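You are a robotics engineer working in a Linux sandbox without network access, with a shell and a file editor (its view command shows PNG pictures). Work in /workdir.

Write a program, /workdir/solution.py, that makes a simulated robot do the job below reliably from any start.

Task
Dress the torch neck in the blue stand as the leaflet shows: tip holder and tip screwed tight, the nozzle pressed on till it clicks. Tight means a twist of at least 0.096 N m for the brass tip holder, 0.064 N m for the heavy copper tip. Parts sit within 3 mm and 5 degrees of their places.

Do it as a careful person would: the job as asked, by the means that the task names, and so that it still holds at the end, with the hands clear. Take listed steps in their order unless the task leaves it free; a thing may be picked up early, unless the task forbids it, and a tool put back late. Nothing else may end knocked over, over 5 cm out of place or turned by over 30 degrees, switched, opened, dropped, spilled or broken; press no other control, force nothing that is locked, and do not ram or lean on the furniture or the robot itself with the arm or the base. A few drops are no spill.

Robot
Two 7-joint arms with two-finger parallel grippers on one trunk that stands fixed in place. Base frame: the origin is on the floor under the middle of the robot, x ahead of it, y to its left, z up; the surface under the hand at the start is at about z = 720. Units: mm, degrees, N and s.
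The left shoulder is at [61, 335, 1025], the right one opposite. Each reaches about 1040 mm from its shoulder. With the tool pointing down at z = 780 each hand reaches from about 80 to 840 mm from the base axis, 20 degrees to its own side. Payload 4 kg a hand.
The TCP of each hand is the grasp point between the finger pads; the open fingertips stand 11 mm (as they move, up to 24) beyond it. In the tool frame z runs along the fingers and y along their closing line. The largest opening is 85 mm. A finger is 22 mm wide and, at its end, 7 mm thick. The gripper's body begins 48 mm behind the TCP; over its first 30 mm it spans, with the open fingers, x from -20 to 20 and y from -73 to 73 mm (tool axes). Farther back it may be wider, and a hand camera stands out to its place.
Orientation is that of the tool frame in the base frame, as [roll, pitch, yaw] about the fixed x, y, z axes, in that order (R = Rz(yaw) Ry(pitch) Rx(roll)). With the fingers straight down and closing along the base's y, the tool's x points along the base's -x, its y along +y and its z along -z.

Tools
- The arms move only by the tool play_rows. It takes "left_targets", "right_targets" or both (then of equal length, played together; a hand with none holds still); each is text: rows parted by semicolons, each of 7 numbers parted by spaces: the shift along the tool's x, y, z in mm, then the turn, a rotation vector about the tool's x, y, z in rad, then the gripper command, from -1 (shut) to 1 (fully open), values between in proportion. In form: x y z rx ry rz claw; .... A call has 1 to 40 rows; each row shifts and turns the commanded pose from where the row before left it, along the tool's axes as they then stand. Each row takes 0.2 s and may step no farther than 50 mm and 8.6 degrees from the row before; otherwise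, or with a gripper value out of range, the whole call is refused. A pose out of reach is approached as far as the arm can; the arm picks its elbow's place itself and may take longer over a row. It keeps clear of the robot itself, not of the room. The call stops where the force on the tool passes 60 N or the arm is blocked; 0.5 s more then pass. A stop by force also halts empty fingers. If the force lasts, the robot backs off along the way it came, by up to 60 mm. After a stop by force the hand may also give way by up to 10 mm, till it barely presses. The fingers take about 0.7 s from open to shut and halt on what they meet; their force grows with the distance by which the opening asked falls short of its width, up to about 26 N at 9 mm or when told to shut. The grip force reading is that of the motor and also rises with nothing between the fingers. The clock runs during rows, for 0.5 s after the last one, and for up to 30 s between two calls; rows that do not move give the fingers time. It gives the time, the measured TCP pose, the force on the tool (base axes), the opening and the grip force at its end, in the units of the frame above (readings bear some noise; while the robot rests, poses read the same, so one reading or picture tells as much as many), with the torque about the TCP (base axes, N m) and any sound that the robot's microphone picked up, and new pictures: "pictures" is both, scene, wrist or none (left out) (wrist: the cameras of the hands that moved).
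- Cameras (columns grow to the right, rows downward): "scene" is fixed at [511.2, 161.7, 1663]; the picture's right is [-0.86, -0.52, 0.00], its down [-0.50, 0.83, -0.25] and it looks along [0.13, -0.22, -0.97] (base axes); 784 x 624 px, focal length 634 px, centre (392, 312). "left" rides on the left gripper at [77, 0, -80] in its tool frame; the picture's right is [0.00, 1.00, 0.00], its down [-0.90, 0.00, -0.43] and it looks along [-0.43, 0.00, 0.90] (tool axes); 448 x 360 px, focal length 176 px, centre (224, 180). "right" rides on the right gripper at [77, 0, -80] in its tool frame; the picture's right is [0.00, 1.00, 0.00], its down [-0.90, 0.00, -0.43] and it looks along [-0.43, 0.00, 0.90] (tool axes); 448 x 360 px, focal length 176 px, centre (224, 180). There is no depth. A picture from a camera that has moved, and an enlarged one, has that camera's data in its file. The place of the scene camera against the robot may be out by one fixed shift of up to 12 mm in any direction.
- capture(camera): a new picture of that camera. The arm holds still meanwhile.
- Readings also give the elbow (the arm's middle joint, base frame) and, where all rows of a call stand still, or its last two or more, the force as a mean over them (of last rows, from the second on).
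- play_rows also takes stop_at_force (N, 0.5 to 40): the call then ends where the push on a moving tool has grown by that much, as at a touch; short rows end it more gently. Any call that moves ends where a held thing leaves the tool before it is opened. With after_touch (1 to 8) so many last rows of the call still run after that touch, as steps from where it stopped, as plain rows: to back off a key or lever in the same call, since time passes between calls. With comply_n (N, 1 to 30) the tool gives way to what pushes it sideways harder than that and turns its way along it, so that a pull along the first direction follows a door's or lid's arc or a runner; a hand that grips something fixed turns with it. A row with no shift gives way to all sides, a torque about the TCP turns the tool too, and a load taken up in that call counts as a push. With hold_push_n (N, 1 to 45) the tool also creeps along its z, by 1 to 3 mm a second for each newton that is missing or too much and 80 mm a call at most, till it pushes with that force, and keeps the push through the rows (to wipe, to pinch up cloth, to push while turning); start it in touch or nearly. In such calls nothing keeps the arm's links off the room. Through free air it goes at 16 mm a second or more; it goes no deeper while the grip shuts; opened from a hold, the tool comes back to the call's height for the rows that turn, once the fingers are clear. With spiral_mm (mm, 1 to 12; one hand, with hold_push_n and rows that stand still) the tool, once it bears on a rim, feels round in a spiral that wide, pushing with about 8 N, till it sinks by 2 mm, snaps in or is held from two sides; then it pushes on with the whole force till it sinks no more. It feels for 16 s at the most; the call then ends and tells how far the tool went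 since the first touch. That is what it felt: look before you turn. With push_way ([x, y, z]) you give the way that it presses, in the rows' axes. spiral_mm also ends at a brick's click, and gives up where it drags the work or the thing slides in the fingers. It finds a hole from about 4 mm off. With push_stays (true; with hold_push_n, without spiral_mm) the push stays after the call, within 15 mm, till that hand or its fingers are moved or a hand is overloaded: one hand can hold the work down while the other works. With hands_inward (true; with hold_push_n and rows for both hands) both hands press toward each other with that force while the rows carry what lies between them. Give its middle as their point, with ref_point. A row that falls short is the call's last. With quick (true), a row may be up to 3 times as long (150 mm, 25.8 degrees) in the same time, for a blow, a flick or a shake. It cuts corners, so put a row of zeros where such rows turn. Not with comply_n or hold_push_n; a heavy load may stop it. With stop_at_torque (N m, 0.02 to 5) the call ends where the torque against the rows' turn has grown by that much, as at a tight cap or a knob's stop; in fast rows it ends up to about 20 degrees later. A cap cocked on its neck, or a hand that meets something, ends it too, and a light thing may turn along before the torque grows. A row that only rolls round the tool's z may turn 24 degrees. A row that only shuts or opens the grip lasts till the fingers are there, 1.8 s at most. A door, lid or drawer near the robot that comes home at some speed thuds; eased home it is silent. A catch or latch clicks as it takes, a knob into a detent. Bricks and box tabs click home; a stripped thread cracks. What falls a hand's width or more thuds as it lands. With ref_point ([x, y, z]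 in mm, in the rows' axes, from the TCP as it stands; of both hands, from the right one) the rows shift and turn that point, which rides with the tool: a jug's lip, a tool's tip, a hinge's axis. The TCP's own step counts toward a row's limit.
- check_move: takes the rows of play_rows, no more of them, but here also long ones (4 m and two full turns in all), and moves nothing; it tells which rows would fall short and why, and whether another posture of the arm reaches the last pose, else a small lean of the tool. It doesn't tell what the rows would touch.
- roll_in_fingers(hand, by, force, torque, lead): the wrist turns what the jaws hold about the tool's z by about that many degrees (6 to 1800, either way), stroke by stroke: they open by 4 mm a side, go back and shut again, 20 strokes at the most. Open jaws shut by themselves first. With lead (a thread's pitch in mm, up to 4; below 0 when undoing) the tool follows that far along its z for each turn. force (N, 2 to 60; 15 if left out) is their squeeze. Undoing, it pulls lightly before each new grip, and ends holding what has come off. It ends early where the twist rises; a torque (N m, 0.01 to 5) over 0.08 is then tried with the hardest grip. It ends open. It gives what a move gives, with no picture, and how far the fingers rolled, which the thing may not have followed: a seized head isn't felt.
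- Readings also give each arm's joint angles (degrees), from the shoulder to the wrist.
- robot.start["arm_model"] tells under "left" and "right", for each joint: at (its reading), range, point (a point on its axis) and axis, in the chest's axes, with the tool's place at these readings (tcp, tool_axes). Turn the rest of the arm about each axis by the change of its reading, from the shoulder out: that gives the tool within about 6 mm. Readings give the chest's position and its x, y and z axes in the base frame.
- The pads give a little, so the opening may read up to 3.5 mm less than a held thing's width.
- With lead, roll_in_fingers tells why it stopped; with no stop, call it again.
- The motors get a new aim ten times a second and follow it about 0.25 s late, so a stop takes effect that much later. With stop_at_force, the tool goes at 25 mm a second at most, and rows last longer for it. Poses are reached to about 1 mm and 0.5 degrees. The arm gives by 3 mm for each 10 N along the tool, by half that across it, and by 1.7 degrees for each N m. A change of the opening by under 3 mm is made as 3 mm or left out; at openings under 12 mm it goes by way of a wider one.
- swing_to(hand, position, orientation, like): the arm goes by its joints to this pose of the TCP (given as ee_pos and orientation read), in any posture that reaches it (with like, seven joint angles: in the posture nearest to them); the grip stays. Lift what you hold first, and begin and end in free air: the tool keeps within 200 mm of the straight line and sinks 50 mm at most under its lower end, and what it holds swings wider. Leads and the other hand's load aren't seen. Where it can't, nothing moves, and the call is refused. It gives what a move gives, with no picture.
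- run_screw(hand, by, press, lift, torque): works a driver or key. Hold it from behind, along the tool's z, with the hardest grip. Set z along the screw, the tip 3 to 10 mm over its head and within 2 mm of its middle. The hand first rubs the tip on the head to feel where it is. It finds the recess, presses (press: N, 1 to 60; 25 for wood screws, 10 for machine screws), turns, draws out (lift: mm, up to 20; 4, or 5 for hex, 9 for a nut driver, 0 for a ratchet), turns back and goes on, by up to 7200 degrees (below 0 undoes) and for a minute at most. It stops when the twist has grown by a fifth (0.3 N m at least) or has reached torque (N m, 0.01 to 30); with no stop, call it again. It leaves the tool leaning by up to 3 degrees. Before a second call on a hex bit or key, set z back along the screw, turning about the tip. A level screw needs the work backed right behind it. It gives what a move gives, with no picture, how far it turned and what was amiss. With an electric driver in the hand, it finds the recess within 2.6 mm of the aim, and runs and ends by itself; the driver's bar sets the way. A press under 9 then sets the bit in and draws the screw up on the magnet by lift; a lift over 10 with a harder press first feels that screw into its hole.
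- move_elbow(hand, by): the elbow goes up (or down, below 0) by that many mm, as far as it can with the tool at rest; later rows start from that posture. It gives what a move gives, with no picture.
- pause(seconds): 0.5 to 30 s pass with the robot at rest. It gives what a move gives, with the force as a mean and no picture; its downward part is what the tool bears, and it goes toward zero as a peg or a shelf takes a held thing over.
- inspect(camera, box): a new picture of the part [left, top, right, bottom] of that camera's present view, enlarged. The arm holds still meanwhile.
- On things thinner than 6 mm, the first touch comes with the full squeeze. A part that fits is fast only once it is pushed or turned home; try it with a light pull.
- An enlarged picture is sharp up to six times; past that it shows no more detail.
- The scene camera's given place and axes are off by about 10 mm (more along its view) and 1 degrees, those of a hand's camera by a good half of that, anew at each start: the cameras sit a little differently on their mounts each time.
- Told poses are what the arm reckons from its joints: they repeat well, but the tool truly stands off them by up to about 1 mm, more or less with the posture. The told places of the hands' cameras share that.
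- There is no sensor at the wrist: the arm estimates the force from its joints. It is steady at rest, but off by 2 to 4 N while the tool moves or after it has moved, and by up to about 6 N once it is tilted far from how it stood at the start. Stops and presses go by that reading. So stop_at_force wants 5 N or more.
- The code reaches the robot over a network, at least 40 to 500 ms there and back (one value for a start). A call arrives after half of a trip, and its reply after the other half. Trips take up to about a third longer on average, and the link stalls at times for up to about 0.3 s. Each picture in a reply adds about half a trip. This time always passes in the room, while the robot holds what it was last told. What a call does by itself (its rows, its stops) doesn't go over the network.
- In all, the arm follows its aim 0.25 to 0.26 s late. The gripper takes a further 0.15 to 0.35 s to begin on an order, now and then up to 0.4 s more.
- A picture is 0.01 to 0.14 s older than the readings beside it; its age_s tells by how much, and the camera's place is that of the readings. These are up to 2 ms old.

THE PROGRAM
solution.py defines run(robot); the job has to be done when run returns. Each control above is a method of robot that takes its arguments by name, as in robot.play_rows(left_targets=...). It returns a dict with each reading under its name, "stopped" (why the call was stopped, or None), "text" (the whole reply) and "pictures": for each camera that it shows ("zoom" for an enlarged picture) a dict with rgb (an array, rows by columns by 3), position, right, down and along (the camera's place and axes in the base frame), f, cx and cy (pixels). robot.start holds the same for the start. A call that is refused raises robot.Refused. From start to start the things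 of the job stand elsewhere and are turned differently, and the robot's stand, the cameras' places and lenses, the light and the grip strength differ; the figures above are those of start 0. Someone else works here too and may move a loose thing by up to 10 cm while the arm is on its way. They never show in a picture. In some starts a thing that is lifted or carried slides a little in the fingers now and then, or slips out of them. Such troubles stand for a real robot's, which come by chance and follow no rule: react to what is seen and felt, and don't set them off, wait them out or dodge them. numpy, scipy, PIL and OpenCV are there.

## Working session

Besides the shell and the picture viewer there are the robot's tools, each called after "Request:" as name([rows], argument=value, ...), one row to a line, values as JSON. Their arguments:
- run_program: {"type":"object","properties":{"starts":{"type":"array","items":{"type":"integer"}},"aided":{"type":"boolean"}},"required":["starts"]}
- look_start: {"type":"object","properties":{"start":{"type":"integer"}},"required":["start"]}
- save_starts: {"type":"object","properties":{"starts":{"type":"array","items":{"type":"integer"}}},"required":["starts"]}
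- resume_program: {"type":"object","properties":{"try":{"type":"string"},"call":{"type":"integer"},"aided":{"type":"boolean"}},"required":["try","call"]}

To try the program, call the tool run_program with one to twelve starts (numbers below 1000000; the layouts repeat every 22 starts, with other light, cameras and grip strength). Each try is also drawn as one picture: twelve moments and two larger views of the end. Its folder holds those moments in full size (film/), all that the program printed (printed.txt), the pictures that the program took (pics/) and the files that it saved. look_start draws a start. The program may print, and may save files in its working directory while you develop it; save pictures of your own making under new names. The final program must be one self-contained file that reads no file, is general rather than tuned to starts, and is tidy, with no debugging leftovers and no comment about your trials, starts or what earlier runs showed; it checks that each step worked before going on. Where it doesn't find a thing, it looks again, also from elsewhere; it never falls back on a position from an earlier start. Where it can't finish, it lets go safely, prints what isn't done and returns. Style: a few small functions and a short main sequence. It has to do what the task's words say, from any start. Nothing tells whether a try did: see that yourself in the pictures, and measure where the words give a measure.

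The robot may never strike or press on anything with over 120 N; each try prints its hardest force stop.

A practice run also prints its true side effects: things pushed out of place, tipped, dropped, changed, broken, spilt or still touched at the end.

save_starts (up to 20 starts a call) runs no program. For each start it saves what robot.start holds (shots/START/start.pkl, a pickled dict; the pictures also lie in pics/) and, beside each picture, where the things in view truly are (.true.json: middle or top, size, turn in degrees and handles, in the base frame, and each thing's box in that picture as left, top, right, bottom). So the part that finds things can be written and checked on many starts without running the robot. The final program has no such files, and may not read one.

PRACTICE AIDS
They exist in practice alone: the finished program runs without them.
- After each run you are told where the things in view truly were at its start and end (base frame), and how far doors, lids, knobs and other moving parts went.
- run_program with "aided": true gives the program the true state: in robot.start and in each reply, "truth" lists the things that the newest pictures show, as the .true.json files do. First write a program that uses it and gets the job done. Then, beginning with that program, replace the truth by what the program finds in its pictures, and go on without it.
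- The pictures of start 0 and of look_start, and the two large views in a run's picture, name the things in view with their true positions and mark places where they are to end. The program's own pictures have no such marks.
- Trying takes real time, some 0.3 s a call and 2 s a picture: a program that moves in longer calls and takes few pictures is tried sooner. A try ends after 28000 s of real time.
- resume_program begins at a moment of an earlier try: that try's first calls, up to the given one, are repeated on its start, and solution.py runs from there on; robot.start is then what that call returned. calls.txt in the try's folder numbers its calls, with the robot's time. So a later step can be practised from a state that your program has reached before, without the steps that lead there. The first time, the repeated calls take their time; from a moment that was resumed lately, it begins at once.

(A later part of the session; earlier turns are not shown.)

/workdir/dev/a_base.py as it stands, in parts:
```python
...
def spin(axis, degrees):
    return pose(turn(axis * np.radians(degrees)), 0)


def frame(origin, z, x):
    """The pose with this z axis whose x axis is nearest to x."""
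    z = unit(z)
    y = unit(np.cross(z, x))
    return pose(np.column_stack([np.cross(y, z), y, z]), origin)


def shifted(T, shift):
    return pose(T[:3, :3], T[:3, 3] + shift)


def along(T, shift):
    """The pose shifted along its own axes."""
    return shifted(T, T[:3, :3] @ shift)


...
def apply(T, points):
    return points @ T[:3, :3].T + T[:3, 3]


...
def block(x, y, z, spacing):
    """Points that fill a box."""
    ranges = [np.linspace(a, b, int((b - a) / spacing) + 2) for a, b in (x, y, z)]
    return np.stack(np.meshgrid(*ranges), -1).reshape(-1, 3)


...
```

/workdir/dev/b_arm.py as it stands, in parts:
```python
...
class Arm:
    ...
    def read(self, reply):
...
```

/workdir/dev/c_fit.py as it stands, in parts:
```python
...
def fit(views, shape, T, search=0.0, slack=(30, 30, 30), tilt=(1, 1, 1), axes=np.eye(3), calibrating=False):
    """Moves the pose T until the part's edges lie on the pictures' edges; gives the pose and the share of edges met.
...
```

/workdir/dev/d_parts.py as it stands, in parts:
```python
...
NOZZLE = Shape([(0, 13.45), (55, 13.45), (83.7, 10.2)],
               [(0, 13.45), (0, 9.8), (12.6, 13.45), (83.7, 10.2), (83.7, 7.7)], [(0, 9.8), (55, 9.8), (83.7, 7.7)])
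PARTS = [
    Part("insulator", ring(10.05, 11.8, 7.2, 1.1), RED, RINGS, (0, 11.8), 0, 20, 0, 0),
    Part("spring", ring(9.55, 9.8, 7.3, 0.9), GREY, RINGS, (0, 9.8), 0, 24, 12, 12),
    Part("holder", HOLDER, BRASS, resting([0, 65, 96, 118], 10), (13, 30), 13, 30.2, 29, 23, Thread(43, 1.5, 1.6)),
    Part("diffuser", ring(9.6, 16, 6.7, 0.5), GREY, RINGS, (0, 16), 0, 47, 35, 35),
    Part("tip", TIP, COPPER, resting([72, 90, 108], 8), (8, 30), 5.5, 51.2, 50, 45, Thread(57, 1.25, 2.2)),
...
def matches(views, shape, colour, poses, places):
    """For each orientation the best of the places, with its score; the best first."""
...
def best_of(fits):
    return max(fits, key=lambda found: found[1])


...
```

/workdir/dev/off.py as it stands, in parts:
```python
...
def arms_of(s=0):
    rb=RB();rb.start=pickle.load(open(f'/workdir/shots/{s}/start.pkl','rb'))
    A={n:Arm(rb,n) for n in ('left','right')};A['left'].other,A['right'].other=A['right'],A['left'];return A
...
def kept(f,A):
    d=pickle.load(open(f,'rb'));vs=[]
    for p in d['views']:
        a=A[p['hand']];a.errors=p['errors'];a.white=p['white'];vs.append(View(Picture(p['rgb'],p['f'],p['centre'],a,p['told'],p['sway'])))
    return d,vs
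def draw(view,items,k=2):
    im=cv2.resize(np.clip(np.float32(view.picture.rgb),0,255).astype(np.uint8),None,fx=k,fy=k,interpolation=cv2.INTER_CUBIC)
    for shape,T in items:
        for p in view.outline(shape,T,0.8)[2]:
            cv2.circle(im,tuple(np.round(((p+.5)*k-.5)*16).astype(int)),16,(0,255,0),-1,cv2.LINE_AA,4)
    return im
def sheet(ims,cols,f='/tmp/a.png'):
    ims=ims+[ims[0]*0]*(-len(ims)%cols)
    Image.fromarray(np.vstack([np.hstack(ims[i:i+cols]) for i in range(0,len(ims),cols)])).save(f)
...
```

```bash
cd /workdir; awk '/DONE tip/{f=1} f' runs/030_start3/log.txt | cut -c1-260; echo; awk '/DONE diffuser/{f=1} /DONE tip/{f=0} f' runs/030_start0/log.txt | cut -c1-220
```

```text
[1235 2088s] DONE tip ([633.0, 39.0, 861.0], 0)
[1235 2088s] rss 386 cpu 134.64
[1235 2088s] candidates nozzle [(0.65, 647.0, -159.0), (0.69, 464.0, 256.0), (0.59, 466.0, 110.0), (0.47, 823.0, -337.0), (0.58, 499.0, -340.0)]
[1261 2142s] identify nozzle [ 647.46 -159.43  730.  ] [ 647.67 -164.64  746.15] [-1.   -0.01 -0.03] {'nozzle': 0.42}
[1288 2172s] identify nozzle [463.58 255.52 730.  ] [452.47 252.1  717.23] [ 0.   -1.    0.03] {'nozzle': 0.22}
[1313 2199s] identify nozzle [465.97 109.85 730.  ] [452.94 118.67 717.61] [ 0.   -1.    0.02] {'nozzle': 0.22}
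[1340 2229s] identify nozzle [ 822.99 -337.34  730.  ] [ 818.72 -325.94  738.45] [0. 1. 0.] {'nozzle': 0.19}
[1371 2249s] candidates nozzle [(0.6, 485.0, 234.0), (0.58, 486.0, 182.0), (0.57, 501.0, -338.0), (0.55, 860.0, 199.0), (0.55, 467.0, -141.0)]
[1398 2308s] identify nozzle [485.07 234.35 730.  ] [479.71 240.93 717.52] [ 0.   -1.    0.04] {'nozzle': 0.19}
[1423 2334s] identify nozzle [486.27 181.82 730.  ] [479.99 195.56 718.21] [ 0. -1. -0.] {'nozzle': 0.22}
[1449 2363s] identify nozzle [ 500.6  -338.25  730.  ] [ 513.91 -322.53  734.63] [-0.01 -1.    0.01] {'nozzle': 0.23}
[1477 2394s] identify nozzle [860.   198.53 730.  ] [861.83 198.19 728.88] [-0.23  0.97 -0.02] {'nozzle': 0.29}
[1508 2415s] candidates nozzle [(0.65, 597.0, 95.0), (0.65, 597.0, -3.0), (0.63, 599.0, -111.0), (0.55, 559.0, 124.0), (0.58, 873.0, 146.0)]
[1535 2474s] identify nozzle [597.31  95.11 730.  ] [588.79  81.1  741.4 ] [ 0.2   0.94 -0.28] {'nozzle': 0.19}
[1562 2506s] identify nozzle [597.31  -3.34 730.  ] [584.01   9.91 732.82] [-0.12 -0.99  0.07] {'nozzle': 0.17}
[1587 2531s] identify nozzle [ 598.51 -110.8   730.  ] [ 612.84 -125.24  741.62] [-0.05  1.   -0.02] {'nozzle': 0.14}
[1613 2559s] identify nozzle [559.1  123.77 730.  ] [572.61 115.33 725.3 ] [ 0.99 -0.1  -0.05] {'nozzle': 0.17}
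[1642 2575s] candidates nozzle [(0.68, 609.0, -694.0), (0.68, 604.0, -738.0), (0.64, 566.0, -699.0), (0.75, 466.0, 438.0), (0.62, 590.0, -714.0)]
[1667 2629s] identify nozzle [ 609.25 -693.99  730.  ] [ 623.46 -684.99  734.88] [-0.99  0.02 -0.1 ] {'nozzle': 0.2}
[1692 2655s] identify nozzle [ 604.48 -738.17  730.  ] [ 618.38 -746.47  749.44] [ 0.79 -0.45  0.42] {'nozzle': 0.15}
[1717 2681s] identify nozzle [ 566.27 -698.76  730.  ] [ 567.15 -684.43  728.62] [-0.97  0.11 -0.2 ] {'nozzle': 0.13}
[1744 2711s] identify nozzle [465.97 438.25 730.  ] [478.75 452.88 720.38] [-0.   -1.    0.02] {'nozzle': 0.22}
[1774 2731s] candidates nozzle [(0.64, 640.0, -302.0), (0.6, 640.0, -194.0), (0.53, 601.0, 158.0), (0.57, 904.0, 21.0), (0.56, 910.0, 20.0)]
[1799 2785s] identify nozzle [ 640.3  -302.16  730.  ] [ 627.94 -298.13  724.63] [-0.99  0.09  0.07] {'nozzle': 0.15}
[1824 2811s] identify nozzle [ 640.3 -193.5  730. ] [ 647.46 -180.04  744.11] [1.   0.01 0.04] {'nozzle': 0.2}
[1850 2840s] identify nozzle [600.9 158.  730. ] [602.   143.02 719.38] [ 0.1   0.97 -0.21] {'nozzle': 0.17}
[1876 2868s] identify nozzle [904.18  20.68 730.  ] [911.5   10.45 730.64] [ 0.17 -0.98  0.13] {'nozzle': 0.31}
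[1876 2868s] grasp [('right', 0.66, True, 18, 78)]
[1887 2898s] hover nozzle 0.4 [-0.48 -0.71 -0.43]
[1887 2898s] trouble the nozzle is no longer where it was seen ([648.0, -167.0, 745.0], 90) fit_part:1337 fetch:1311 pick_up:1038
[1887 2898s] the nozzle could not be fitted run:1355 fit_part:1344

[513 854s] DONE diffuser ([640.0, -53.0, 841.0], 0)
[513 854s] rss 354 cpu 81.18
[513 854s] candidates tip [(0.82, 521.0, -342.0), (0.27, 540.0, -357.0), (0.34, 501.0, -344.0), (0.18, 669.0, 439.0), (0.14, 686.0, 422.0)]
[539 885s] identify tip [ 520.9  -342.34  730.  ] [ 519.25 -344.94  725.67] [ 0.91 -0.42  0.01] {'tip': 0.84}
[539 885s] grasp [('right', 0.43, True, 1, 90)]
[547 905s] hover tip 0.96 [-0.33  0.1  -0.25]
[555 917s] down tip [ 0.54 -0.54 -0.2 ] [ 2.7 -1.9  0.6] 17.9
[558 920s] gripped tip 0.95 12.0 11.7 [-0.58 -0.3  19.58]
[570 942s] neck right [640.09 -54.25 795.9 ] 0.54
[572 944s] in hand tip [0.67 0.67 0.65 0.65] [-0.9   0.07 -1.25] 0.96 11.5
[580 956s] lowered tip [58.12 52.01 52.01] [-0.45  0.32] [ 0.2  0.7 -1.2]
[587 965s] lowered tip [56.22 52.12 52.15] [-0.54  0.33] [-1.3 -0.4 -0.4]
[593 972s] lowered tip [56.42 52.05 52.05] [-0.04  0.43] [-0.3 -0.2 -2.2]
[600 981s] lowered tip [55.6  51.92 51.85] [-0.11  0.73] [-3.9  2.   0.1]
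[608 991s] lowered tip [55.46 53.66 52.06 52.09] [-0.18  0.53] [ 0.   0.5 -0.9]
[615 999s] lowered tip [55.7 52.  52. ] [-0.17  0.28] [-0.9 -1.2  0.3]
[622 1009s] lowered tip [55.9  54.98 55.03] [-1.12 -1.95] [-0.8 -0.4 -0.2]
[629 1017s] lowered tip [59.09 54.45 54.55] [1.15 1.05] [-1.5 -0.8 -1.5]
[636 1025s] lowered tip [58.45 54.87 54.9 ] [-0.54 -2.93] [-0.6 -1.1  1.2]
[642 1033s] lowered tip [59.1  52.09 51.99] [-0.06  0.78] [-2.2 -2.8  0.3]
[650 1044s] lowered tip [55.79 54.93 52.03 52.02] [-0.16  0.38] [ 3.3  1.2 -1.6]
[657 1052s] lowered tip [56.07 54.98 55.09] [ 1.58 -0.46] [-1.2 -1.2 -0.5]
[658 1053s] trouble the tip would not go on ([641.0, -54.0, 873.0], 0) fit_part:1337 fetch:1313 set_on:1208
[666 1077s] laid [ 694. -160.  720.] 1.05
[694 1105s] identify tip [ 694. -160.  728.] [ 693.2  -161.    725.53] [0.96 0.26 0.01] {'tip': 0.87}
[694 1105s] grasp [('right', 0.43, True, 1, 90)]
[702 1124s] hover tip 0.79 [0.09 0.14 0.62]
[708 1134s] down tip [0.02 0.24 0.19] [ 1.8 -0.2  0.3] 17.7
[711 1137s] gripped tip 0.73 11.5 11.7 [-0.25  0.05 20.42]
[723 1157s] neck right [640.52 -54.19 795.72] 0.54
[725 1158s] in hand tip [0.66 0.66 0.65 0.64] [-0.91  0.05 -1.21] 1.2 11.5
[732 1169s] lowered tip [57.99 53.33 50.43] [-0.43  0.47] [-0.5  1.9 -0.4]
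[745 1190s] neck right [640.49 -54.79 797.71] 0.62
[745 1190s] sits tip [ 0.21  0.11 49.  ] 0.31 0.74 ([640.0, -53.0, 866.0], 0)
[815 1346s] run tip right 0 90 -0.03/12.0/3/3@52.0 0.02/12.0/1/2@-128.0 -0.01/12.0/1/2@53.0 0.02/12.0/2/2@-126.0 0.00/12.0/2/3@55.0 0.03/12.0/1/4@-124.0 0.00/12.0/2/1@56.0 0.02/12.0/2/2@-123.0 0.07/11.5/2/3@-143.0 0.02/1
[849 1417s] nipped True -0.01/11.5/1/3@-143.0 0.03/11.5/2/3@-143.0 0.06/11.5/1/3@-143.0 0.12/11.5/2/4@-143.0 0.00/11.5/2/6@-143.0
[858 1430s] neck right [640.71 -55.28 797.71] 0.59
[858 1430s] sits tip [ 0.38  0.27 45.05] 1.18 0.76 ([640.0, -53.0, 861.0], 0)
```

```bash
cd /workdir; awk '/DONE tip/{f=1} f' runs/030_start11/log.txt | cut -c1-220; cat dev/off.py
```

```text
[1056 1601s] DONE tip ([754.0, -141.0, 861.0], 0)
[1056 1601s] rss 379 cpu 123.99
[1056 1601s] candidates nozzle [(0.72, 716.0, -417.0), (0.66, 470.0, 220.0), (0.63, 491.0, 200.0), (0.63, 470.0, 173.0), (0.47, 631.0, -410.0)]
[1081 1651s] identify nozzle [ 715.52 -417.15  730.  ] [ 715.59 -415.28  732.47] [-1.    0.04 -0.01] {'nozzle': 0.48}
[1108 1678s] identify nozzle [469.55 220.42 730.  ] [478.82 234.27 719.48] [-0.   -1.   -0.01] {'nozzle': 0.21}
[1133 1703s] identify nozzle [491.04 200.13 730.  ] [478.94 210.12 719.96] [-0.    1.    0.02] {'nozzle': 0.15}
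[1158 1728s] identify nozzle [469.55 172.66 730.  ] [478.53 185.96 720.72] [-0.    1.    0.01] {'nozzle': 0.19}
[1187 1743s] candidates nozzle [(0.62, 472.0, 251.0), (0.58, 470.0, 140.0), (0.57, 474.0, -151.0), (0.7, 717.0, -417.0), (0.55, 501.0, -519.0)]
[1214 1800s] identify nozzle [471.94 251.11 730.  ] [478.99 268.03 719.87] [-0.01  1.    0.04] {'nozzle': 0.18}
[1239 1824s] identify nozzle [469.55 140.07 730.  ] [454.02 132.44 729.58] [ 0.01  0.96 -0.28] {'nozzle': 0.1}
[1265 1851s] identify nozzle [ 474.33 -151.07  730.  ] [ 478.86 -144.85  718.87] [-0. -1. -0.] {'nozzle': 0.17}
[1291 1879s] identify nozzle [ 716.72 -417.34  730.  ] [ 715.52 -415.41  732.25] [-1.    0.05 -0.  ] {'nozzle': 0.54}
[1291 1879s] grasp [('right', 16.55, False, 12, 90)]
[1295 1909s] trouble the fingers could not get at the nozzle ([716.0, -415.0, 733.0], 90) fit_part:1337 fetch:1306 roll_clear:1110
[1324 1938s] identify nozzle [ 715.52 -415.41  732.25] [ 715.5  -415.29  732.41] [-1.    0.05 -0.01] {'nozzle': 0.5}
[1324 1938s] grasp [('right', 15.07, False, 13, 96)]
[1329 1972s] rolling 1.1 [ 0.3 -0.4  2.1]
[1360 2009s] identify nozzle [ 716.   -404.3   732.41] [ 716.07 -408.45  731.27] [-1.    0.05 -0.  ] {'nozzle': 0.56}
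[1360 2009s] grasp [('right', 14.16, True, 36, 60)]
[1365 2043s] rolling 2.32 [ 0.4 -0.3  3. ]
[1396 2079s] identify nozzle [ 716.6  -397.46  731.27] [ 716.47 -401.9   731.63] [-1.    0.05 -0.01] {'nozzle': 0.6}
[1396 2079s] grasp [('right', 4.19, True, 36, 60)]
[1405 2108s] hover nozzle 0.71 [0.   0.03 1.97]
[1413 2119s] down nozzle [ 0.22  0.07 -0.35] [-1.5 -0.8 -0.2] 32.7
[1416 2122s] gripped nozzle 0.69 27.0 26.9 [ 8.57  0.22 19.57]
[1426 2142s] neck right [ 754.12 -141.41  796.59] 0.57
[1428 2143s] in hand nozzle [0.49 0.49 0.51 0.51] [-0.31  0.16  1.08] 0.43 25.8
[1437 2166s] lowered nozzle [87.82 21.19 20.59] [0.18 0.47] [ 0.3 -0.8  1.3]
[1448 2183s] neck right [ 753.81 -141.41  797.95] 0.4
[1448 2183s] sits nozzle [-0.1   0.06 19.74] 1.91 0.65 ([755.0, -141.0, 859.0], 2)
[1475 2212s] HEARD heard: snap {}
[1475 2212s] STOPPED play_rows stopped in row 1 (right hand): the force on the tool passed its limit at 60 N (the readings are from after the stop); the commanded pose is now the measured one
[1484 2219s] pressed right 18 True 25.9/0/1 23.9/-0/1 21.7/0/1 20.9/1/1 20.7/3/0 20.6/5/1 15.1/3/1 14.8/5/1 14.7/7/1 14.4/8/1 13.6/9/2 13.5/12/3 13.2/14/3 12.9/15/3 12.8/16/4 12.5/18/5 12.0/20/6 11.9/23/7 11.8/25/8 11.7/
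[1492 2229s] neck right [ 753.49 -141.05  797.95] 0.38
[1492 2229s] sits nozzle [-0.87 -1.01  1.52] 2.7 0.7 ([755.0, -141.0, 841.0], 3)
[1492 2229s] DONE nozzle ([755.0, -141.0, 841.0], 3)
[1492 2229s] rss 424 cpu 313.36
import os
os.environ['OMP_NUM_THREADS']='1'
exec(''.join(open(f'/workdir/dev/{n}.py').read() for n in os.environ.get('MODS','a_base b_arm c_fit d_parts e_obst f_plan').split()))
import json,glob,sys,pickle,time,re
from PIL import Image
np.set_printoptions(precision=2,suppress=True,linewidth=180)
class RB: pass
def arms_of(s=0):
    rb=RB();rb.start=pickle.load(open(f'/workdir/shots/{s}/start.pkl','rb'))
    A={n:Arm(rb,n) for n in ('left','right')};A['left'].other,A['right'].other=A['right'],A['left'];return A
def trace(run):
    tr=[]
    for l in open(f'/workdir/runs/{run}/trace.txt'):
        g=re.findall(r'\[([^\]]*)\]',l)
        if len(g)>=4 and 'REFUSED' not in l:
            v=[np.array(eval('['+x+']'),float) for x in g[:4]]
            tr.append((l.split()[2],pose(Rotation.from_euler('xyz',v[1],degrees=True).as_matrix(),v[0]),np.radians(v[3])))
    return tr
def load(f):
    p=json.load(open(f.replace('.png','.json')));p['rgb']=np.array(Image.open(f).convert('RGB'));return p
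def oldpic(p,arm,tr):
    told=frame(*(np.array(p[k],float) for k in ("position","along","right")));tool=told@np.linalg.inv(CAMERA)
    arm.joints=min((t for t in tr if t[0]==arm.name),key=lambda t:np.linalg.norm((t[1]-tool)[:3,3])+100*np.linalg.norm((t[1]-tool)[:3,:3]))[2]
    return Picture(p['rgb'],p['f'],np.array([p['cx'],p['cy']])-.5,arm,told,np.hstack([np.eye(6),arm.sway(told)]))
def kept(f,A):
    d=pickle.load(open(f,'rb'));vs=[]
    for p in d['views']:
        a=A[p['hand']];a.errors=p['errors'];a.white=p['white'];vs.append(View(Picture(p['rgb'],p['f'],p['centre'],a,p['told'],p['sway'])))
    return d,vs
def draw(view,items,k=2):
    im=cv2.resize(np.clip(np.float32(view.picture.rgb),0,255).astype(np.uint8),None,fx=k,fy=k,interpolation=cv2.INTER_CUBIC)
    for shape,T in items:
        for p in view.outline(shape,T,0.8)[2]:
            cv2.circle(im,tuple(np.round(((p+.5)*k-.5)*16).astype(int)),16,(0,255,0),-1,cv2.LINE_AA,4)
    return im
def sheet(ims,cols,f='/tmp/a.png'):
    ims=ims+[ims[0]*0]*(-len(ims)%cols)
    Image.fromarray(np.vstack([np.hstack(ims[i:i+cols]) for i in range(0,len(ims),cols)])).save(f)
def note(*a): pass
def keep(*a): pass
```

```bash
cd /workdir; ls runs/030_start3/k1261* runs/030_start3/k1887* runs/030_start11/k1081*; cat > /tmp/v.py <<'E'
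import os;os.environ['MODS']='a_base b_arm c_fit d_parts e_obst f_plan g_find h_do'
exec(open('/workdir/dev/off.py').read())
A=arms_of(3)
d,vs=kept('/workdir/runs/030_start3/k1261_examine_nozzle.pkl',A)
T=along(frame(np.array([647.67,-164.64,746.15]),np.array([-1,-.01,-.03]),Z),-NOZZLE.middle)
T,q=fit(vs[:5],NOZZLE,T);print(q,d['truth'])
ims=[draw(v,[(NOZZLE,T)],1) for v in vs[:3]]+[draw(v,[],1) for v in vs[:3]]
print([v.grain for v in vs[:5]])
sheet(ims,3)
E
python3 /tmp/v.py
```

```text
runs/030_start11/k1081_examine_nozzle.pkl
runs/030_start3/k1261_examine_nozzle.pkl
runs/030_start3/k1887_hover_nozzle.pkl
0.4385029261197527 {'name': 'conical nozzle', 'centre': [648.0, -167.0, 745.0], 'size': [27.0, 27.0, 84.0], 'yaw': -104.0, 'tilt': 90, 'foot_top_z': [732.0, 759.0]}
[0.008801093928515911, 0.00832463488727808, 0.008089424714446068, 0.007388007499277592, 0.007409828387200832]
```

View /tmp/a.png

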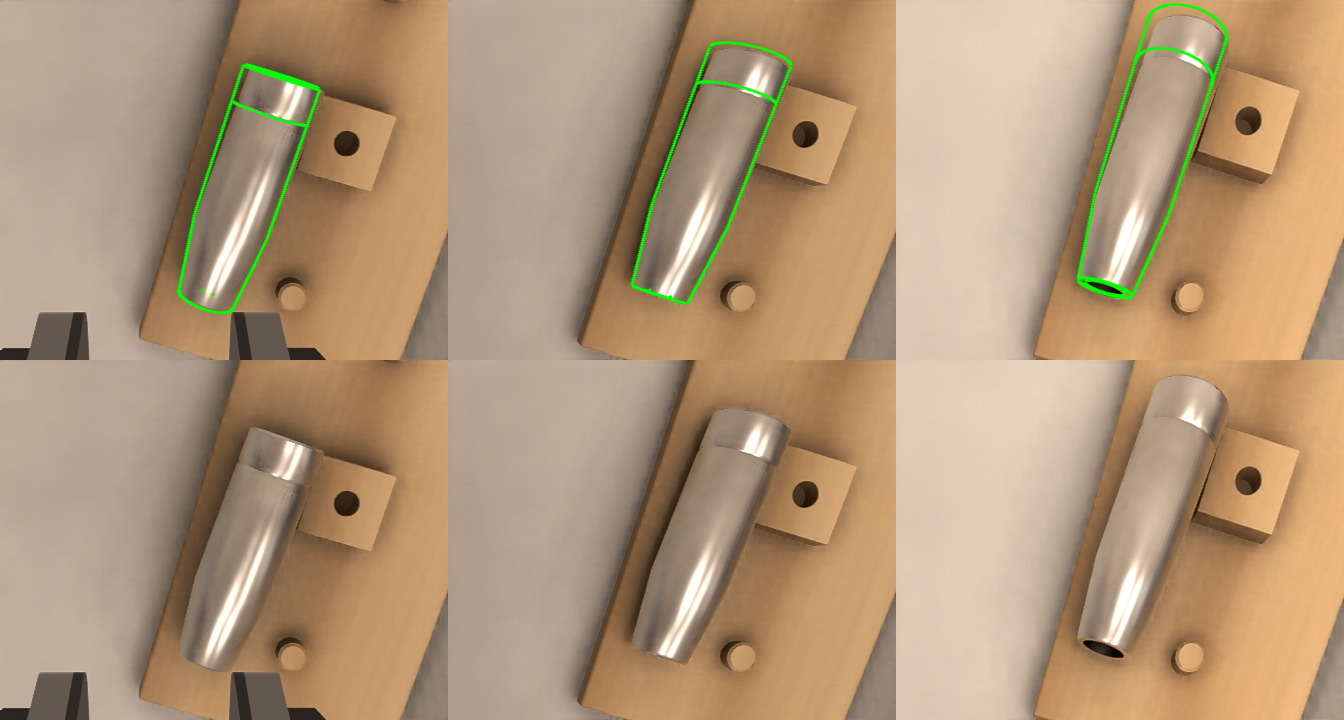

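```bash
cd /workdir; cat > /tmp/v.py <<'E'
import os;os.environ['MODS']='a_base b_arm c_fit d_parts e_obst f_plan g_find h_do'
exec(open('/workdir/dev/off.py').read())
A=arms_of(3)
d,vs=kept('/workdir/runs/030_start3/k1261_examine_nozzle.pkl',A)
best=(None,0)
for dy in (-168,-166,-164):
  for dz in (742,744,746):
    for t in (-.03,0,.03):
        T=along(frame(np.array([647.67,dy,dz]),np.array([-1,-.01,t]),Z),-NOZZLE.middle)
        T,q=fit(vs[:5],NOZZLE,T);print(dy,dz,t,round(q,2),apply(T,NOZZLE.middle),T[:3,2])
        best=best_of([best,(T,q)])
T=best[0]
ims=[draw(v,[(NOZZLE,T)],1) for v in vs[:5]]
sheet(ims,3)
E
python3 /tmp/v.py
```

```text
-168 742 -0.03 0.58 [ 647.56 -166.06  743.91] [-1.    0.03 -0.01]
-168 742 0 0.59 [ 647.55 -166.06  743.93] [-1.    0.03 -0.01]
-168 742 0.03 0.59 [ 647.55 -166.06  743.92] [-1.    0.03 -0.01]
-168 744 -0.03 0.59 [ 647.52 -166.05  744.02] [-1.    0.03 -0.01]
-168 744 0 0.59 [ 647.54 -166.06  743.96] [-1.    0.03 -0.01]
-168 744 0.03 0.58 [ 647.54 -166.06  743.94] [-1.    0.03 -0.01]
-168 746 -0.03 0.59 [ 647.52 -166.05  744.01] [-1.    0.03 -0.01]
-168 746 0 0.59 [ 647.51 -166.05  744.  ] [-1.    0.03 -0.01]
-168 746 0.03 0.59 [ 647.52 -166.06  743.91] [-1.    0.03 -0.01]
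-166 742 -0.03 0.61 [ 647.37 -166.    744.4 ] [-1.    0.04 -0.  ]
-166 742 0 0.61 [ 647.36 -165.99  744.42] [-1.    0.04 -0.  ]
-166 742 0.03 0.63 [ 647.29 -165.97  744.48] [-1.    0.04  0.  ]
-166 744 -0.03 0.61 [ 647.36 -165.99  744.43] [-1.    0.04 -0.  ]
-166 744 0 0.62 [ 647.33 -165.98  744.47] [-1.    0.04  0.  ]
-166 744 0.03 0.63 [ 647.29 -165.97  744.49] [-1.    0.04  0.  ]
-166 746 -0.03 0.62 [ 647.36 -165.99  744.44] [-1.    0.04 -0.  ]
-166 746 0 0.61 [ 647.35 -165.98  744.46] [-1.    0.04 -0.  ]
-166 746 0.03 0.63 [ 647.29 -165.97  744.49] [-1.    0.04  0.  ]
-164 742 -0.03 0.4 [ 647.52 -164.19  744.23] [-1.   -0.02 -0.  ]
-164 742 0 0.4 [ 647.52 -164.19  744.26] [-1.   -0.02 -0.  ]
-164 742 0.03 0.4 [ 647.51 -164.19  744.26] [-1.   -0.02 -0.  ]
-164 744 -0.03 0.4 [ 647.52 -164.22  744.39] [-1.   -0.02 -0.  ]
-164 744 0 0.4 [ 647.52 -164.22  744.39] [-1.   -0.02 -0.  ]
-164 744 0.03 0.4 [ 647.51 -164.21  744.34] [-1.   -0.02 -0.  ]
-164 746 -0.03 0.4 [ 647.59 -164.37  745.13] [-1.   -0.02 -0.01]
-164 746 0 0.39 [ 647.57 -164.32  744.92] [-1.   -0.02 -0.01]
-164 746 0.03 0.41 [ 647.51 -164.23  744.45] [-1.   -0.02 -0.  ]
```

View /tmp/a.png

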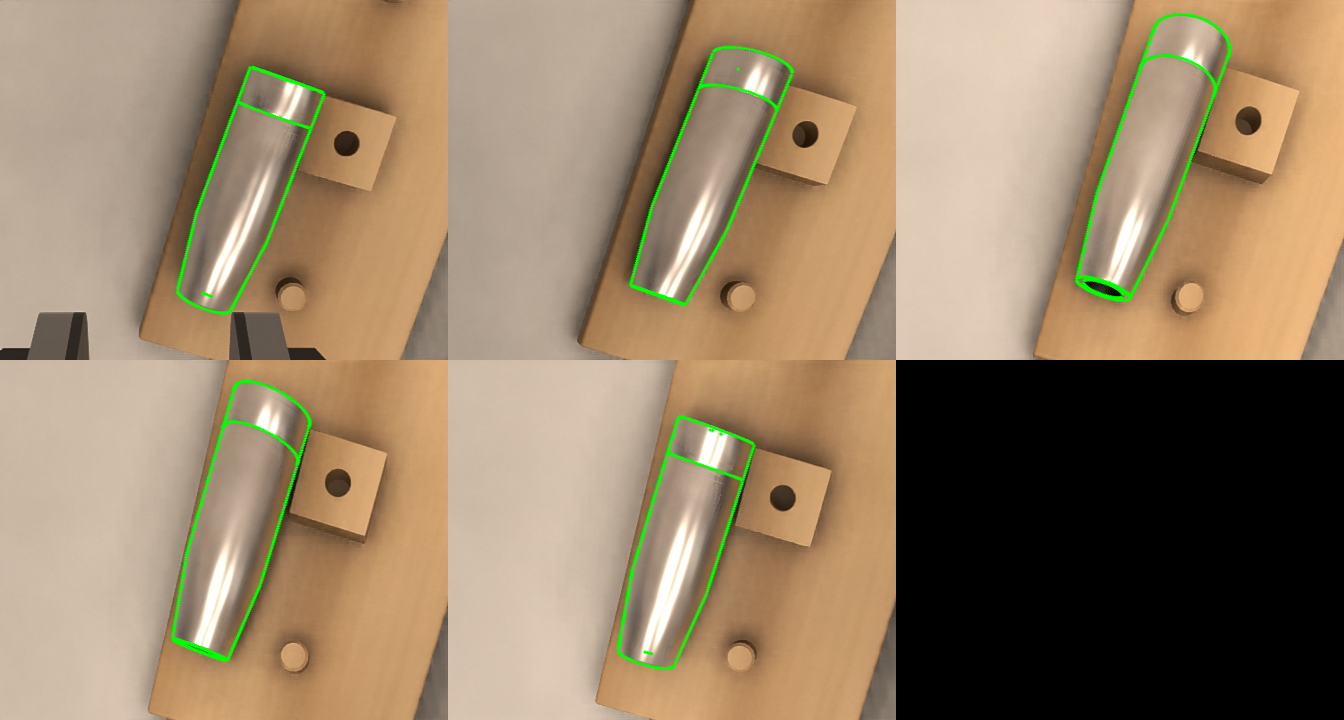

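```bash
cd /workdir; cat > /tmp/ev.py <<'E'
import os;os.environ['MODS']='a_base b_arm c_fit d_parts e_obst f_plan g_find h_do'
exec(open('/workdir/dev/off.py').read())
old=best_fit
def new(views, shape, best):
    for _ in range(2):
        before=best[1]
        for axis in (X, Y, Z):
            for sign in (-1, 1):
                best = best_of([best, fit(views, shape, shifted(best[0], 2.5 * sign * axis))])
                T = best[0] @ spin(axis, sign * (20 if axis is Z else min(7, 250 / shape.high)))
                best = best_of([best, fit(views, shape, shifted(T, apply(best[0], shape.middle) - apply(T, shape.middle)))])
        if best[1]<before+.02: break
    return best
fs=sorted(glob.glob('/workdir/runs/03*/k*_examine_*.pkl')+glob.glob('/workdir/runs/029*/k*_examine_*.pkl'))
for f in fs[int(sys.argv[1])::2]:
    s=int(re.search(r'start(\d+)',f)[1]);A=arms_of(s);d,vs=kept(f,A);name=f.split('_')[-1][:-4];part=next(p for p in PARTS if p.name==name)
    place=d['T'];near,wide=vs[:5],vs[5:]
    places = block((-14, 14), (-14, 14), (-8, 18), 1.3) + place
    guesses = [T for _, T in matches(wide, part.shape, part.colour, part.poses, places)[:8]]
    t=time.time();first=best_of(fit(near, part.shape, T) for T in guesses);t0=time.time()-t
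    a=old(near,part.shape,[first[0]]);t=time.time();b=new(near,part.shape,first);t=time.time()-t
    c=np.array(d['truth']['centre']) if d['truth'] else np.zeros(3)
    print(f[14:-4],'%.2f %.2f %.2f'%(first[1],a[1],b[1]),'%.1f %.1f'%tuple(np.linalg.norm(apply(x[0],part.shape.middle)-c) for x in (a,b)),'t %.1f %.1f'%(t0,t),flush=True)
E
ls runs/03*/k*_examine_*.pkl runs/029*/k*_examine_*.pkl | wc -l; (timeout 570 python3 /tmp/ev.py 0 > /tmp/e0.txt 2>&1 & timeout 570 python3 /tmp/ev.py 1 > /tmp/e1.txt 2>&1; wait); cat /tmp/e0.txt /tmp/e1.txt | wc -l; cat /tmp/e0.txt /tmp/e1.txt | awk '$4-$3>0.025||$3-$4>0.025||($4<0.6&&$6<8)||($4>0.33&&$6>4)' | sort
```

```text
252
237
029_start0/k0376_examine_spring 0.43 0.49 0.49 442.6 442.7 t 0.6 1.7
029_start11/k0933_examine_nozzle 0.50 0.50 0.50 0.9 1.0 t 0.9 1.4
029_start11/k1118_examine_nozzle 0.17 0.18 0.24 797.7 797.7 t 0.9 2.8
029_start11/k1202_examine_nozzle 0.22 0.27 0.34 525.8 523.7 t 0.9 2.7
029_start11/k1280_examine_nozzle 0.15 0.18 0.22 490.7 491.3 t 1.0 2.8
029_start3/k0210_examine_spring 0.48 0.50 0.51 311.0 310.9 t 0.6 1.8
029_start3/k0973_examine_nozzle 0.57 0.57 0.57 0.8 0.8 t 0.8 1.3
029_start3/k1026_examine_nozzle 0.56 0.56 0.57 1.0 1.0 t 0.8 1.3
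029_start3/k1078_examine_nozzle 0.58 0.58 0.58 0.7 0.7 t 0.8 1.3
029_start4/k0453_examine_diffuser 0.54 0.54 0.54 1.0 1.0 t 0.6 0.8
029_start4/k0480_examine_diffuser 0.35 0.38 0.37 557.4 557.4 t 0.6 1.7
029_start4/k0587_examine_diffuser 0.16 0.18 0.30 120.1 114.6 t 0.7 1.8
029_start4/k0683_examine_diffuser 0.53 0.53 0.53 1.2 1.2 t 0.6 0.8
029_start4/k0708_examine_diffuser 0.16 0.19 0.31 118.9 113.7 t 0.6 1.7
029_start4/k0903_examine_diffuser 0.21 0.25 0.22 738.0 738.1 t 0.6 0.8
029_start4/k1094_examine_diffuser 0.33 0.34 0.34 455.8 455.8 t 0.6 0.8
029_start4/k1281_examine_diffuser 0.20 0.27 0.33 69.5 70.7 t 0.6 1.7
029_start5/k0426_examine_spring 0.46 0.49 0.50 569.0 568.6 t 0.7 2.1
029_start5/k0451_examine_spring 0.39 0.46 0.46 512.9 512.9 t 0.6 1.7
029_start6/k0210_examine_spring 0.48 0.55 0.50 284.4 284.1 t 0.6 1.0
029_start7/k0208_examine_spring 0.46 0.49 0.47 460.6 460.3 t 0.7 1.0
029_start7/k0233_examine_spring 0.36 0.37 0.37 362.8 362.9 t 0.6 1.0
030_start0/k0212_examine_spring 0.42 0.48 0.50 443.4 443.3 t 0.6 1.8
030_start10/k0760_examine_nozzle 0.55 0.55 0.55 1.4 1.4 t 0.9 1.4
030_start10/k0810_examine_nozzle 0.57 0.57 0.57 1.3 1.3 t 0.8 1.2
030_start11/k1081_examine_nozzle 0.47 0.48 0.48 0.7 0.7 t 1.0 1.6
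030_start11/k1239_examine_nozzle 0.09 0.11 0.19 607.3 607.2 t 1.0 2.6
030_start11/k1291_examine_nozzle 0.54 0.54 0.54 1.0 1.0 t 0.9 1.4
030_start11/k1324_examine_nozzle 0.50 0.50 0.50 0.8 0.8 t 1.0 1.4
030_start11/k1360_examine_nozzle 0.56 0.56 0.56 1.8 1.8 t 0.9 1.5
030_start2/k0845_examine_nozzle 0.56 0.55 0.56 1.1 1.0 t 0.9 1.3
030_start2/k0923_examine_nozzle 0.53 0.53 0.54 1.4 1.5 t 0.9 1.4
030_start3/k0207_examine_spring 0.46 0.52 0.53 311.9 311.9 t 0.6 2.0
030_start3/k0282_examine_spring 0.08 0.09 0.17 97.2 105.0 t 0.6 1.8
030_start3/k1261_examine_nozzle 0.40 0.43 0.64 2.7 1.4 t 0.9 2.7
030_start3/k1667_examine_nozzle 0.19 0.21 0.24 518.7 519.0 t 0.8 2.7
030_start3/k1876_examine_nozzle 0.24 0.28 0.25 317.8 317.4 t 0.8 1.3
030_start4/k0433_examine_diffuser 0.52 0.53 0.53 1.0 1.0 t 0.7 0.9
030_start4/k0460_examine_diffuser 0.29 0.36 0.37 555.5 556.7 t 0.7 1.8
030_start4/k0487_examine_diffuser 0.23 0.26 0.23 739.8 739.9 t 0.6 0.9
030_start4/k0515_examine_diffuser 0.40 0.44 0.44 353.2 353.4 t 0.7 1.8
030_start4/k0800_examine_nozzle 0.57 0.57 0.58 1.5 1.5 t 0.9 1.5
030_start5/k0214_examine_spring 0.43 0.51 0.51 490.8 490.8 t 0.7 2.3
030_start7/k0210_examine_spring 0.44 0.51 0.51 460.9 460.9 t 0.7 2.1
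030_start7/k0235_examine_spring 0.35 0.35 0.39 363.3 363.9 t 0.6 1.9
030_start8/k0243_examine_spring 0.48 0.52 0.52 508.1 508.0 t 0.7 2.2
```

```bash
cd /workdir; for p in holder tip; do echo == $p; for f in runs/029*/log.txt runs/030*/log.txt; do awk -v p=$p -v f=$f '/\] neck (left|right)/{n=$0; sub(/.*\] neck /,"",n)} /\] calibrated/{c[$4]=$0} $3=="lowered"&&$4==p{l=$0; sub(/.*lowered [a-z]* /,"",l); sub(/\] .*/,"",l); k=split(l,a," "); s=s" "a[k]; nn=n} $3=="sits"&&$4==p&&!d{d=1; m=$0; sub(/.*sits [a-z]* /,"",m); print substr(f,6,11), s, "|", nn, "|", n, "|", m}' $f; done; done | tr -s ' ' | cut -c1-230
```

```text
== holder
029_start0/ 27.76 | left [ 601.9 -107.85 798.18] 0.8 | left [ 602.95 -108.24 796.66] 0.67 | [ 0.1 0.05 28.8 ] 0.27 0.78 ([603.0, -108.0, 841.0], 0)
029_start1/ 29.33 | left [ 636.24 -127.62 797.04] 0.78 | left [ 635.49 -127.79 797.9 ] 0.63 | [ 0.05 0.1 28.36] 0.22 0.76 ([635.0, -127.0, 841.0], 0)
029_start11 28.25 | left [ 753.23 -139.76 797.96] 0.76 | left [ 753.47 -140.03 797.5 ] 0.64 | [ 0.05 -0.08 28.34] 0.21 0.75 ([754.0, -141.0, 841.0], 0)
029_start2/ 28.4 | left [706.78 52.58 797.78] 0.71 | left [706.17 52.66 798.35] 0.59 | [ 0.05 0.01 28.73] 0.09 0.71 ([706.0, 53.0, 841.0], 0)
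029_start3/ 28.55 | left [633.28 39.92 796.58] 0.83 | left [633.53 40.38 797.7 ] 0.66 | [ 0.04 -0.03 28.9 ] 0.03 0.78 ([632.0, 39.0, 841.0], 0)
029_start4/ 27.82 | left [639.02 -10.4 797.35] 0.7 | left [639.54 -10.24 797.26] 0.48 | [-0.15 0.39 28.36] 0.48 0.61 ([638.0, -10.0, 841.0], 0)
029_start5/ 27.87 | left [737.73 142.74 797. ] 0.76 | left [737.76 143.04 797.04] 0.59 | [ 0.28 -0.05 28.59] 0.49 0.65 ([738.0, 143.0, 841.0], 0)
029_start6/ 28.51 | left [638.5 61.01 797.99] 0.78 | left [638.58 60.99 798.11] 0.6 | [ 0.01 -0.04 28.4 ] 0.11 0.76 ([639.0, 60.0, 841.0], 0)
029_start7/ 28.63 | left [700.89 -43.23 797.37] 0.68 | left [701.43 -43.03 797.47] 0.65 | [-0.16 0.12 28.96] 0.41 0.71 ([701.0, -43.0, 841.0], 0)
029_start8/ 28.66 | left [730.35 28.62 797.38] 0.74 | left [730.53 28.48 797.44] 0.7 | [-0.19 -0.15 28.34] 0.22 0.77 ([730.0, 29.0, 841.0], 0)
030_start0/ 27.82 | left [638.23 -53.63 797.47] 0.73 | right [640.21 -54.97 797.71] 0.7 | [ 0.01 0.03 28.57] 0.29 0.85 ([639.0, -53.0, 841.0], 0)
030_start10 28.22 | left [ 646.15 -131.17 797.75] 0.71 | right [ 645.72 -131.38 797.18] 0.67 | [-0.11 0.01 28.15] 0.14 0.84 ([645.0, -132.0, 841.0], 0)
030_start11 27.8 | left [ 753.08 -140.42 797.79] 0.74 | right [ 753.43 -141.43 797.95] 0.56 | [-0.05 0.04 27.88] 0.32 0.75 ([754.0, -141.0, 841.0], 0)
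030_start2/ 28.14 | left [706.09 53.26 798.02] 0.73 | left [706.1 53.03 797.7 ] 0.64 | [-0.01 -0.06 28.81] 0.27 0.75 ([706.0, 53.0, 841.0], 0)
030_start3/ 28.94 | left [633.03 39.61 796.29] 0.84 | left [633.5 40.32 797.14] 0.62 | [-0.05 -0.03 28.89] 0.46 0.73 ([632.0, 39.0, 841.0], 0)
030_start4/ 27.78 | left [639.31 -10.54 797.65] 0.7 | right [639.15 -11.33 797.33] 0.64 | [-0.12 0.04 27.95] 0.28 0.84 ([639.0, -11.0, 841.0], 0)
030_start5/ 28.61 | left [738.64 142.25 796.98] 0.73 | left [737.96 142.73 797.75] 0.6 | [ 0.22 0.12 28.34] 0.7 0.72 ([738.0, 143.0, 841.0], 0)
030_start7/ 28.91 | left [701.36 -43.44 797.83] 0.77 | right [700.65 -42.11 797.13] 0.71 | [ 0.13 -0.12 28.61] 0.14 0.84 ([701.0, -43.0, 841.0], 0)
030_start8/ 28.87 | left [730.29 28.27 797.42] 0.8 | left [730.56 28.7 797.66] 0.64 | [-0.14 -0.12 28.28] 0.05 0.74 ([730.0, 29.0, 841.0], 0)
030_start9/ 28.07 | left [651.41 -5.71 797.79] 0.84 | right [651.22 -4.03 797.2 ] 0.63 | [ 0.08 -0.01 28.82] 0.24 0.75 ([651.0, -5.0, 841.0], 0)
== tip
029_start0/ 50.72 | right [ 603.46 -108.94 796.66] 0.66 | right [ 603.66 -109.03 797.28] 0.66 | [-0.1 0.15 49.1 ] 0.23 0.77 ([603.0, -108.0, 866.0], 0)
029_start1/ 49.37 | right [ 635.05 -127.38 797.76] 0.58 | right [ 635.33 -126.86 797.22] 0.57 | [ 0.06 0.07 49.2 ] 0.49 0.75 ([635.0, -127.0, 866.0], 0)
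029_start11 49.6 | right [ 752.56 -145.25 797.49] 0.54 | right [ 752.86 -145.04 797.51] 0.55 | [ 0.22 -0.07 49.09] 0.79 0.72 ([752.0, -145.0, 866.0], 0)
029_start2/ 49.66 | right [703.04 52.75 797.64] 0.56 | right [703.43 52.62 796.79] 0.66 | [ 0.16 -0.05 49.44] 0.47 0.8 ([704.0, 53.0, 866.0], 0)
029_start3/ 49.65 | right [632.28 40.07 796.99] 0.66 | right [632.1 39.84 798.32] 0.65 | [-0.23 -0.09 49.06] 0.13 0.77 ([632.0, 39.0, 866.0], 0)
029_start5/ 48.03 | right [736.33 144.16 796.61] 0.61 | right [737.26 144.47 795.8 ] 0.59 | [ 0.39 0.18 49.18] 0.59 0.78 ([737.0, 145.0, 866.0], 0)
029_start6/ 50.7 | left [638.25 61.17 798.15] 0.56 | left [638.57 60.77 798.11] 0.59 | [ 0.54 0.42 45.6 ] 0.41 0.37 ([556.0, 112.0, 726.0], 90)
029_start7/ 48.2 | right [698.79 -41.86 797.12] 0.69 | right [698.84 -41.64 796.3 ] 0.66 | [ 0.19 -0.04 49.7 ] 0.36 0.78 ([699.0, -42.0, 866.0], 0)
029_start8/ 50.47 | right [709.55 26.57 796.67] 0.61 | right [708.98 26.91 796.72] 0.64 | [ 0.06 -0.07 49.54] 0.75 0.78 ([709.0, 26.0, 866.0], 0)
030_start0/ 52.01 52.15 52.05 51.85 52.09 52. 55.03 54.55 54.9 51.99 52.02 55.09 50.43 | right [640.52 -54.19 795.72] 0.54 | right [640.49 -54.79 797.71] 0.62 | [ 0.21 0.11 49. ] 0.31 0.74 ([640.0, -53.0, 866.0], 0)
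030_start10 50.06 | left [ 646.07 -130.91 797.9 ] 0.61 | right [ 645.6 -131.06 797.18] 0.52 | [-0.3 0.2 48.91] 0.43 0.77 ([645.0, -131.0, 866.0], 0)
030_start11 49.53 | right [ 754.18 -141.05 797.22] 0.61 | right [ 753.57 -141.47 797.95] 0.56 | [ 0.19 0.03 49.48] 0.79 0.71 ([754.0, -141.0, 866.0], 0)
030_start2/ 50.12 | right [706.41 52.89 796.7 ] 0.55 | left [705.81 52.96 797.7 ] 0.59 | [ 0.13 -0.45 50.46] 1.05 0.71 ([706.0, 53.0, 866.0], 0)
030_start3/ 49.15 | right [632.24 39.97 797.81] 0.72 | left [633.71 40.3 797.14] 0.64 | [ 0.13 -0.21 49.11] 0.93 0.76 ([633.0, 39.0, 866.0], 0)
030_start4/ 49.27 | right [638.6 -11.3 796.77] 0.54 | right [639.13 -11.33 797.33] 0.69 | [ 0.12 0.1 49.28] 0.52 0.74 ([639.0, -11.0, 866.0], 0)
030_start5/ 49.54 | right [737.7 142.45 797.09] 0.62 | left [738.35 142.41 797.75] 0.55 | [ 0.17 -0.08 49.23] 0.88 0.78 ([738.0, 143.0, 866.0], 0)
030_start7/ 49.42 | right [700.94 -41.79 797.3 ] 0.66 | right [700.55 -42.21 797.13] 0.68 | [ 0.22 -0.04 49.39] 0.9 0.79 ([701.0, -42.0, 866.0], 0)
030_start8/ 49.52 | left [730.13 28.43 797.61] 0.6 | left [730.34 28.61 797.66] 0.64 | [-0.18 -0.21 48.68] 0.32 0.74 ([730.0, 29.0, 866.0], 0)
030_start9/ 49.57 | right [651.58 -4.47 797.64] 0.62 | right [651.28 -4.08 797.2 ] 0.61 | [ 0.21 0.26 50.09] 0.79 0.75 ([651.0, -5.0, 866.0], 0)
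```

```bash
cd /workdir; awk '$1>=1291&&$1<=1297||$1>=1325&&$1<=1332' runs/030_start11/trace.txt | cut -c1-330; awk '/DONE insulator/{f=1} /DONE spring/{f=0} f' runs/030_start3/log.txt | cut -c1-200
```

```text
1292 swing_to right 1898.5 [709.3, -443.5, 925.7] [174.7, -5.4, 40.1] F [-0.7, 0.1, 0.0] w 22.4 J [-11.9, 48.2, -3.5, 55.3, 2.1, 69.0, 48.9] [366.0, -399.9, 1305.1] 
1293 swing_to right 1901.5 [728.1, -419.0, 924.0] [-179.9, 0.0, 87.3] F [0.9, 0.6, 0.5] w 22.4 J [-8.5, 59.0, -3.2, 32.6, 2.8, 88.6, 94.1] [416.0, -389.0, 1242.0] 
1294 play_rows right 1903.1 [728.1, -419.3, 924.1] [-179.9, 0.0, 87.3] F [0.9, 0.6, 0.2] w 0.0 J [-8.5, 59.0, -3.2, 32.5, 2.7, 88.6, 94.1] [416.0, -389.0, 1242.0] 
1295 play_rows right 1909.0 [728.8, -419.1, 803.9] [-179.9, 0.0, 87.3] F [0.3, 0.9, 1.2] w 0.0 J [-8.9, 63.8, -3.6, 44.5, 3.4, 71.9, 93.5] [432.0, -394.0, 1210.9] stopped in row 23 (right hand): the force on the tool changed by as much as was asked; the commanded pose now lies on the row's line, as far along as the tool got
1296 play_rows right 1910.4 [728.8, -419.1, 804.2] [-179.9, 0.0, 87.3] F [1.0, 1.3, 1.1] w 6.1 J [-8.9, 63.7, -3.6, 44.5, 3.4, 71.9, 93.5] [432.1, -393.1, 1211.1] 
1297 play_rows right 1911.8 [728.4, -419.3, 834.4] [-179.9, 0.0, 87.3] F [0.6, -0.6, 0.4] w 6.1 J [-8.9, 61.9, -3.8, 42.9, 3.4, 75.4, 93.5] [426.0, -392.9, 1222.9] 
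1325 swing_to right 1957.8 [709.9, -441.6, 925.5] [174.7, -5.2, 40.1] F [-0.7, -1.4, 1.2] w 6.1 J [-11.9, 48.4, -4.0, 55.1, 2.6, 69.2, 48.5] [367.0, -400.0, 1304.8] 
1326 swing_to right 1960.9 [730.8, -418.1, 924.0] [-179.9, 0.0, 87.4] F [-0.7, -1.2, 0.7] w 6.1 J [-8.8, 59.7, -5.1, 31.1, 4.4, 89.3, 93.6] [418.0, -391.0, 1237.0] 
1327 play_rows right 1962.3 [731.3, -418.4, 924.3] [-179.9, 0.0, 87.4] F [-0.3, -0.7, 0.2] w 0.0 J [-8.8, 59.8, -5.1, 30.9, 4.4, 89.4, 93.6] [418.0, -391.0, 1237.0] 
1328 play_rows right 1968.6 [730.9, -418.0, 779.6] [-179.9, 0.0, 87.4] F [-0.2, 0.7, 1.1] w 0.0 J [-8.6, 65.6, -3.1, 45.0, 3.0, 69.6, 93.7] [438.1, -392.9, 1198.9] 
1329 play_rows right 1972.4 [730.8, -418.4, 770.2] [-179.9, 0.0, 87.4] F [0.3, -0.4, 2.1] w 0.0 J [-8.7, 66.3, -3.2, 45.3, 3.1, 68.6, 93.6] [440.0, -392.8, 1193.9] stopped in row 16 (right hand): the force on the tool changed by as much as was asked; the commanded pose now lies on the row's line, as far along as the tool got
1330 play_rows right 1977.6 [731.8, -395.1, 770.2] [-179.9, 0.0, 87.4] F [-1.1, -0.1, 2.7] w 0.0 J [-6.7, 66.0, -3.2, 46.0, 3.1, 68.2, 91.6] [440.9, -379.9, 1195.8] 
1331 play_rows right 1979.9 [731.9, -395.6, 785.1] [180.0, 0.0, 87.4] F [0.2, -0.3, 0.3] w 0.0 J [-6.8, 64.9, -3.3, 45.5, 3.2, 69.7, 91.7] [438.1, -379.9, 1203.8] 
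1332 play_rows right 1981.3 [731.8, -395.6, 784.9] [-179.9, 0.0, 87.4] F [0.1, -0.2, 0.3] w 6.1 J [-6.8, 64.9, -3.3, 45.5, 3.2, 69.7, 91.7] [438.1, -379.9, 1203.8] 
[181 283s] DONE insulator ([632.0, 39.0, 804.0], 0)
[181 283s] rss 312 cpu 20.35
[181 283s] candidates spring [(0.86, 587.0, -69.0), (0.83, 736.0, 204.0), (0.81, 590.0, -69.0), (0.76, 581.0, 69.0), (0.72, 614.0, -165.0)]
[207 320s] identify spring [586.57 -69.47 730.  ] [587.43 -71.53 727.74] [ 0.   -0.01  1.  ] {'spring': 0.52, 'diffuser': 0.73}
[233 350s] identify spring [735.82 204.29 730.  ] [736.61 203.47 724.18] [-0. -0.  1.] {'spring': 0.8, 'diffuser': 0.57}
[233 350s] grasp [('left', 1.24, True, 0, 0)]
[241 368s] hover spring 0.91 [-0.33 -0.4   0.2 ]
[249 380s] down spring [-0.41  0.15 -1.11] [-1.8 -1.8 -1. ] 25.4
[252 383s] gripped spring 0.66 0.0 19.1 [ 0.25  0.14 20.28]
[253 385s] trouble the fingers missed the spring ([775.0, 127.0, 725.0], 0) fit_part:1337 fetch:1311 pick_up:1054
[282 413s] identify spring [736.61 203.47 724.18] [745.73 218.21 746.16] [-0.03  0.64  0.76] {'spring': 0.09, 'diffuser': 0.1}
[311 429s] candidates spring [(0.82, 775.0, 130.0), (0.78, 773.0, 122.0), (0.74, 582.0, 69.0), (0.73, 613.0, -163.0), (0.83, 490.0, 240.0)]
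[338 470s] identify spring [775.22 130.15 730.  ] [775.8  128.63 723.95] [-0. -0.  1.] {'spring': 0.83, 'diffuser': 0.58}
[338 470s] grasp [('left', 1.42, True, 6, 6)]
[346 490s] hover spring 0.74 [-0.25 -0.03 -0.23]
[354 502s] down spring [ 0.39  1.26 -0.28] [-1.2 -2.   0.4] 25.0
[357 505s] gripped spring 0.68 19.9 19.1 [-3.49  1.12 20.75]
[365 516s] neck left [633.63  40.53 797.53] 0.85
[367 517s] in hand spring [0.97 0.97 0.97 0.97] [ 0.36  0.23 -0.32] 0.07 19.9
[374 530s] lowered spring [36.11 19.12 11.92] [0.15 0.09] [-0.7 -1.   1. ]
[383 541s] neck left [633.7   40.38 797.14] 0.8
[383 541s] sits spring [ 0.31 -0.06 12.4 ] 1.22 0.74 ([633.0, 39.0, 815.0], 0)
```

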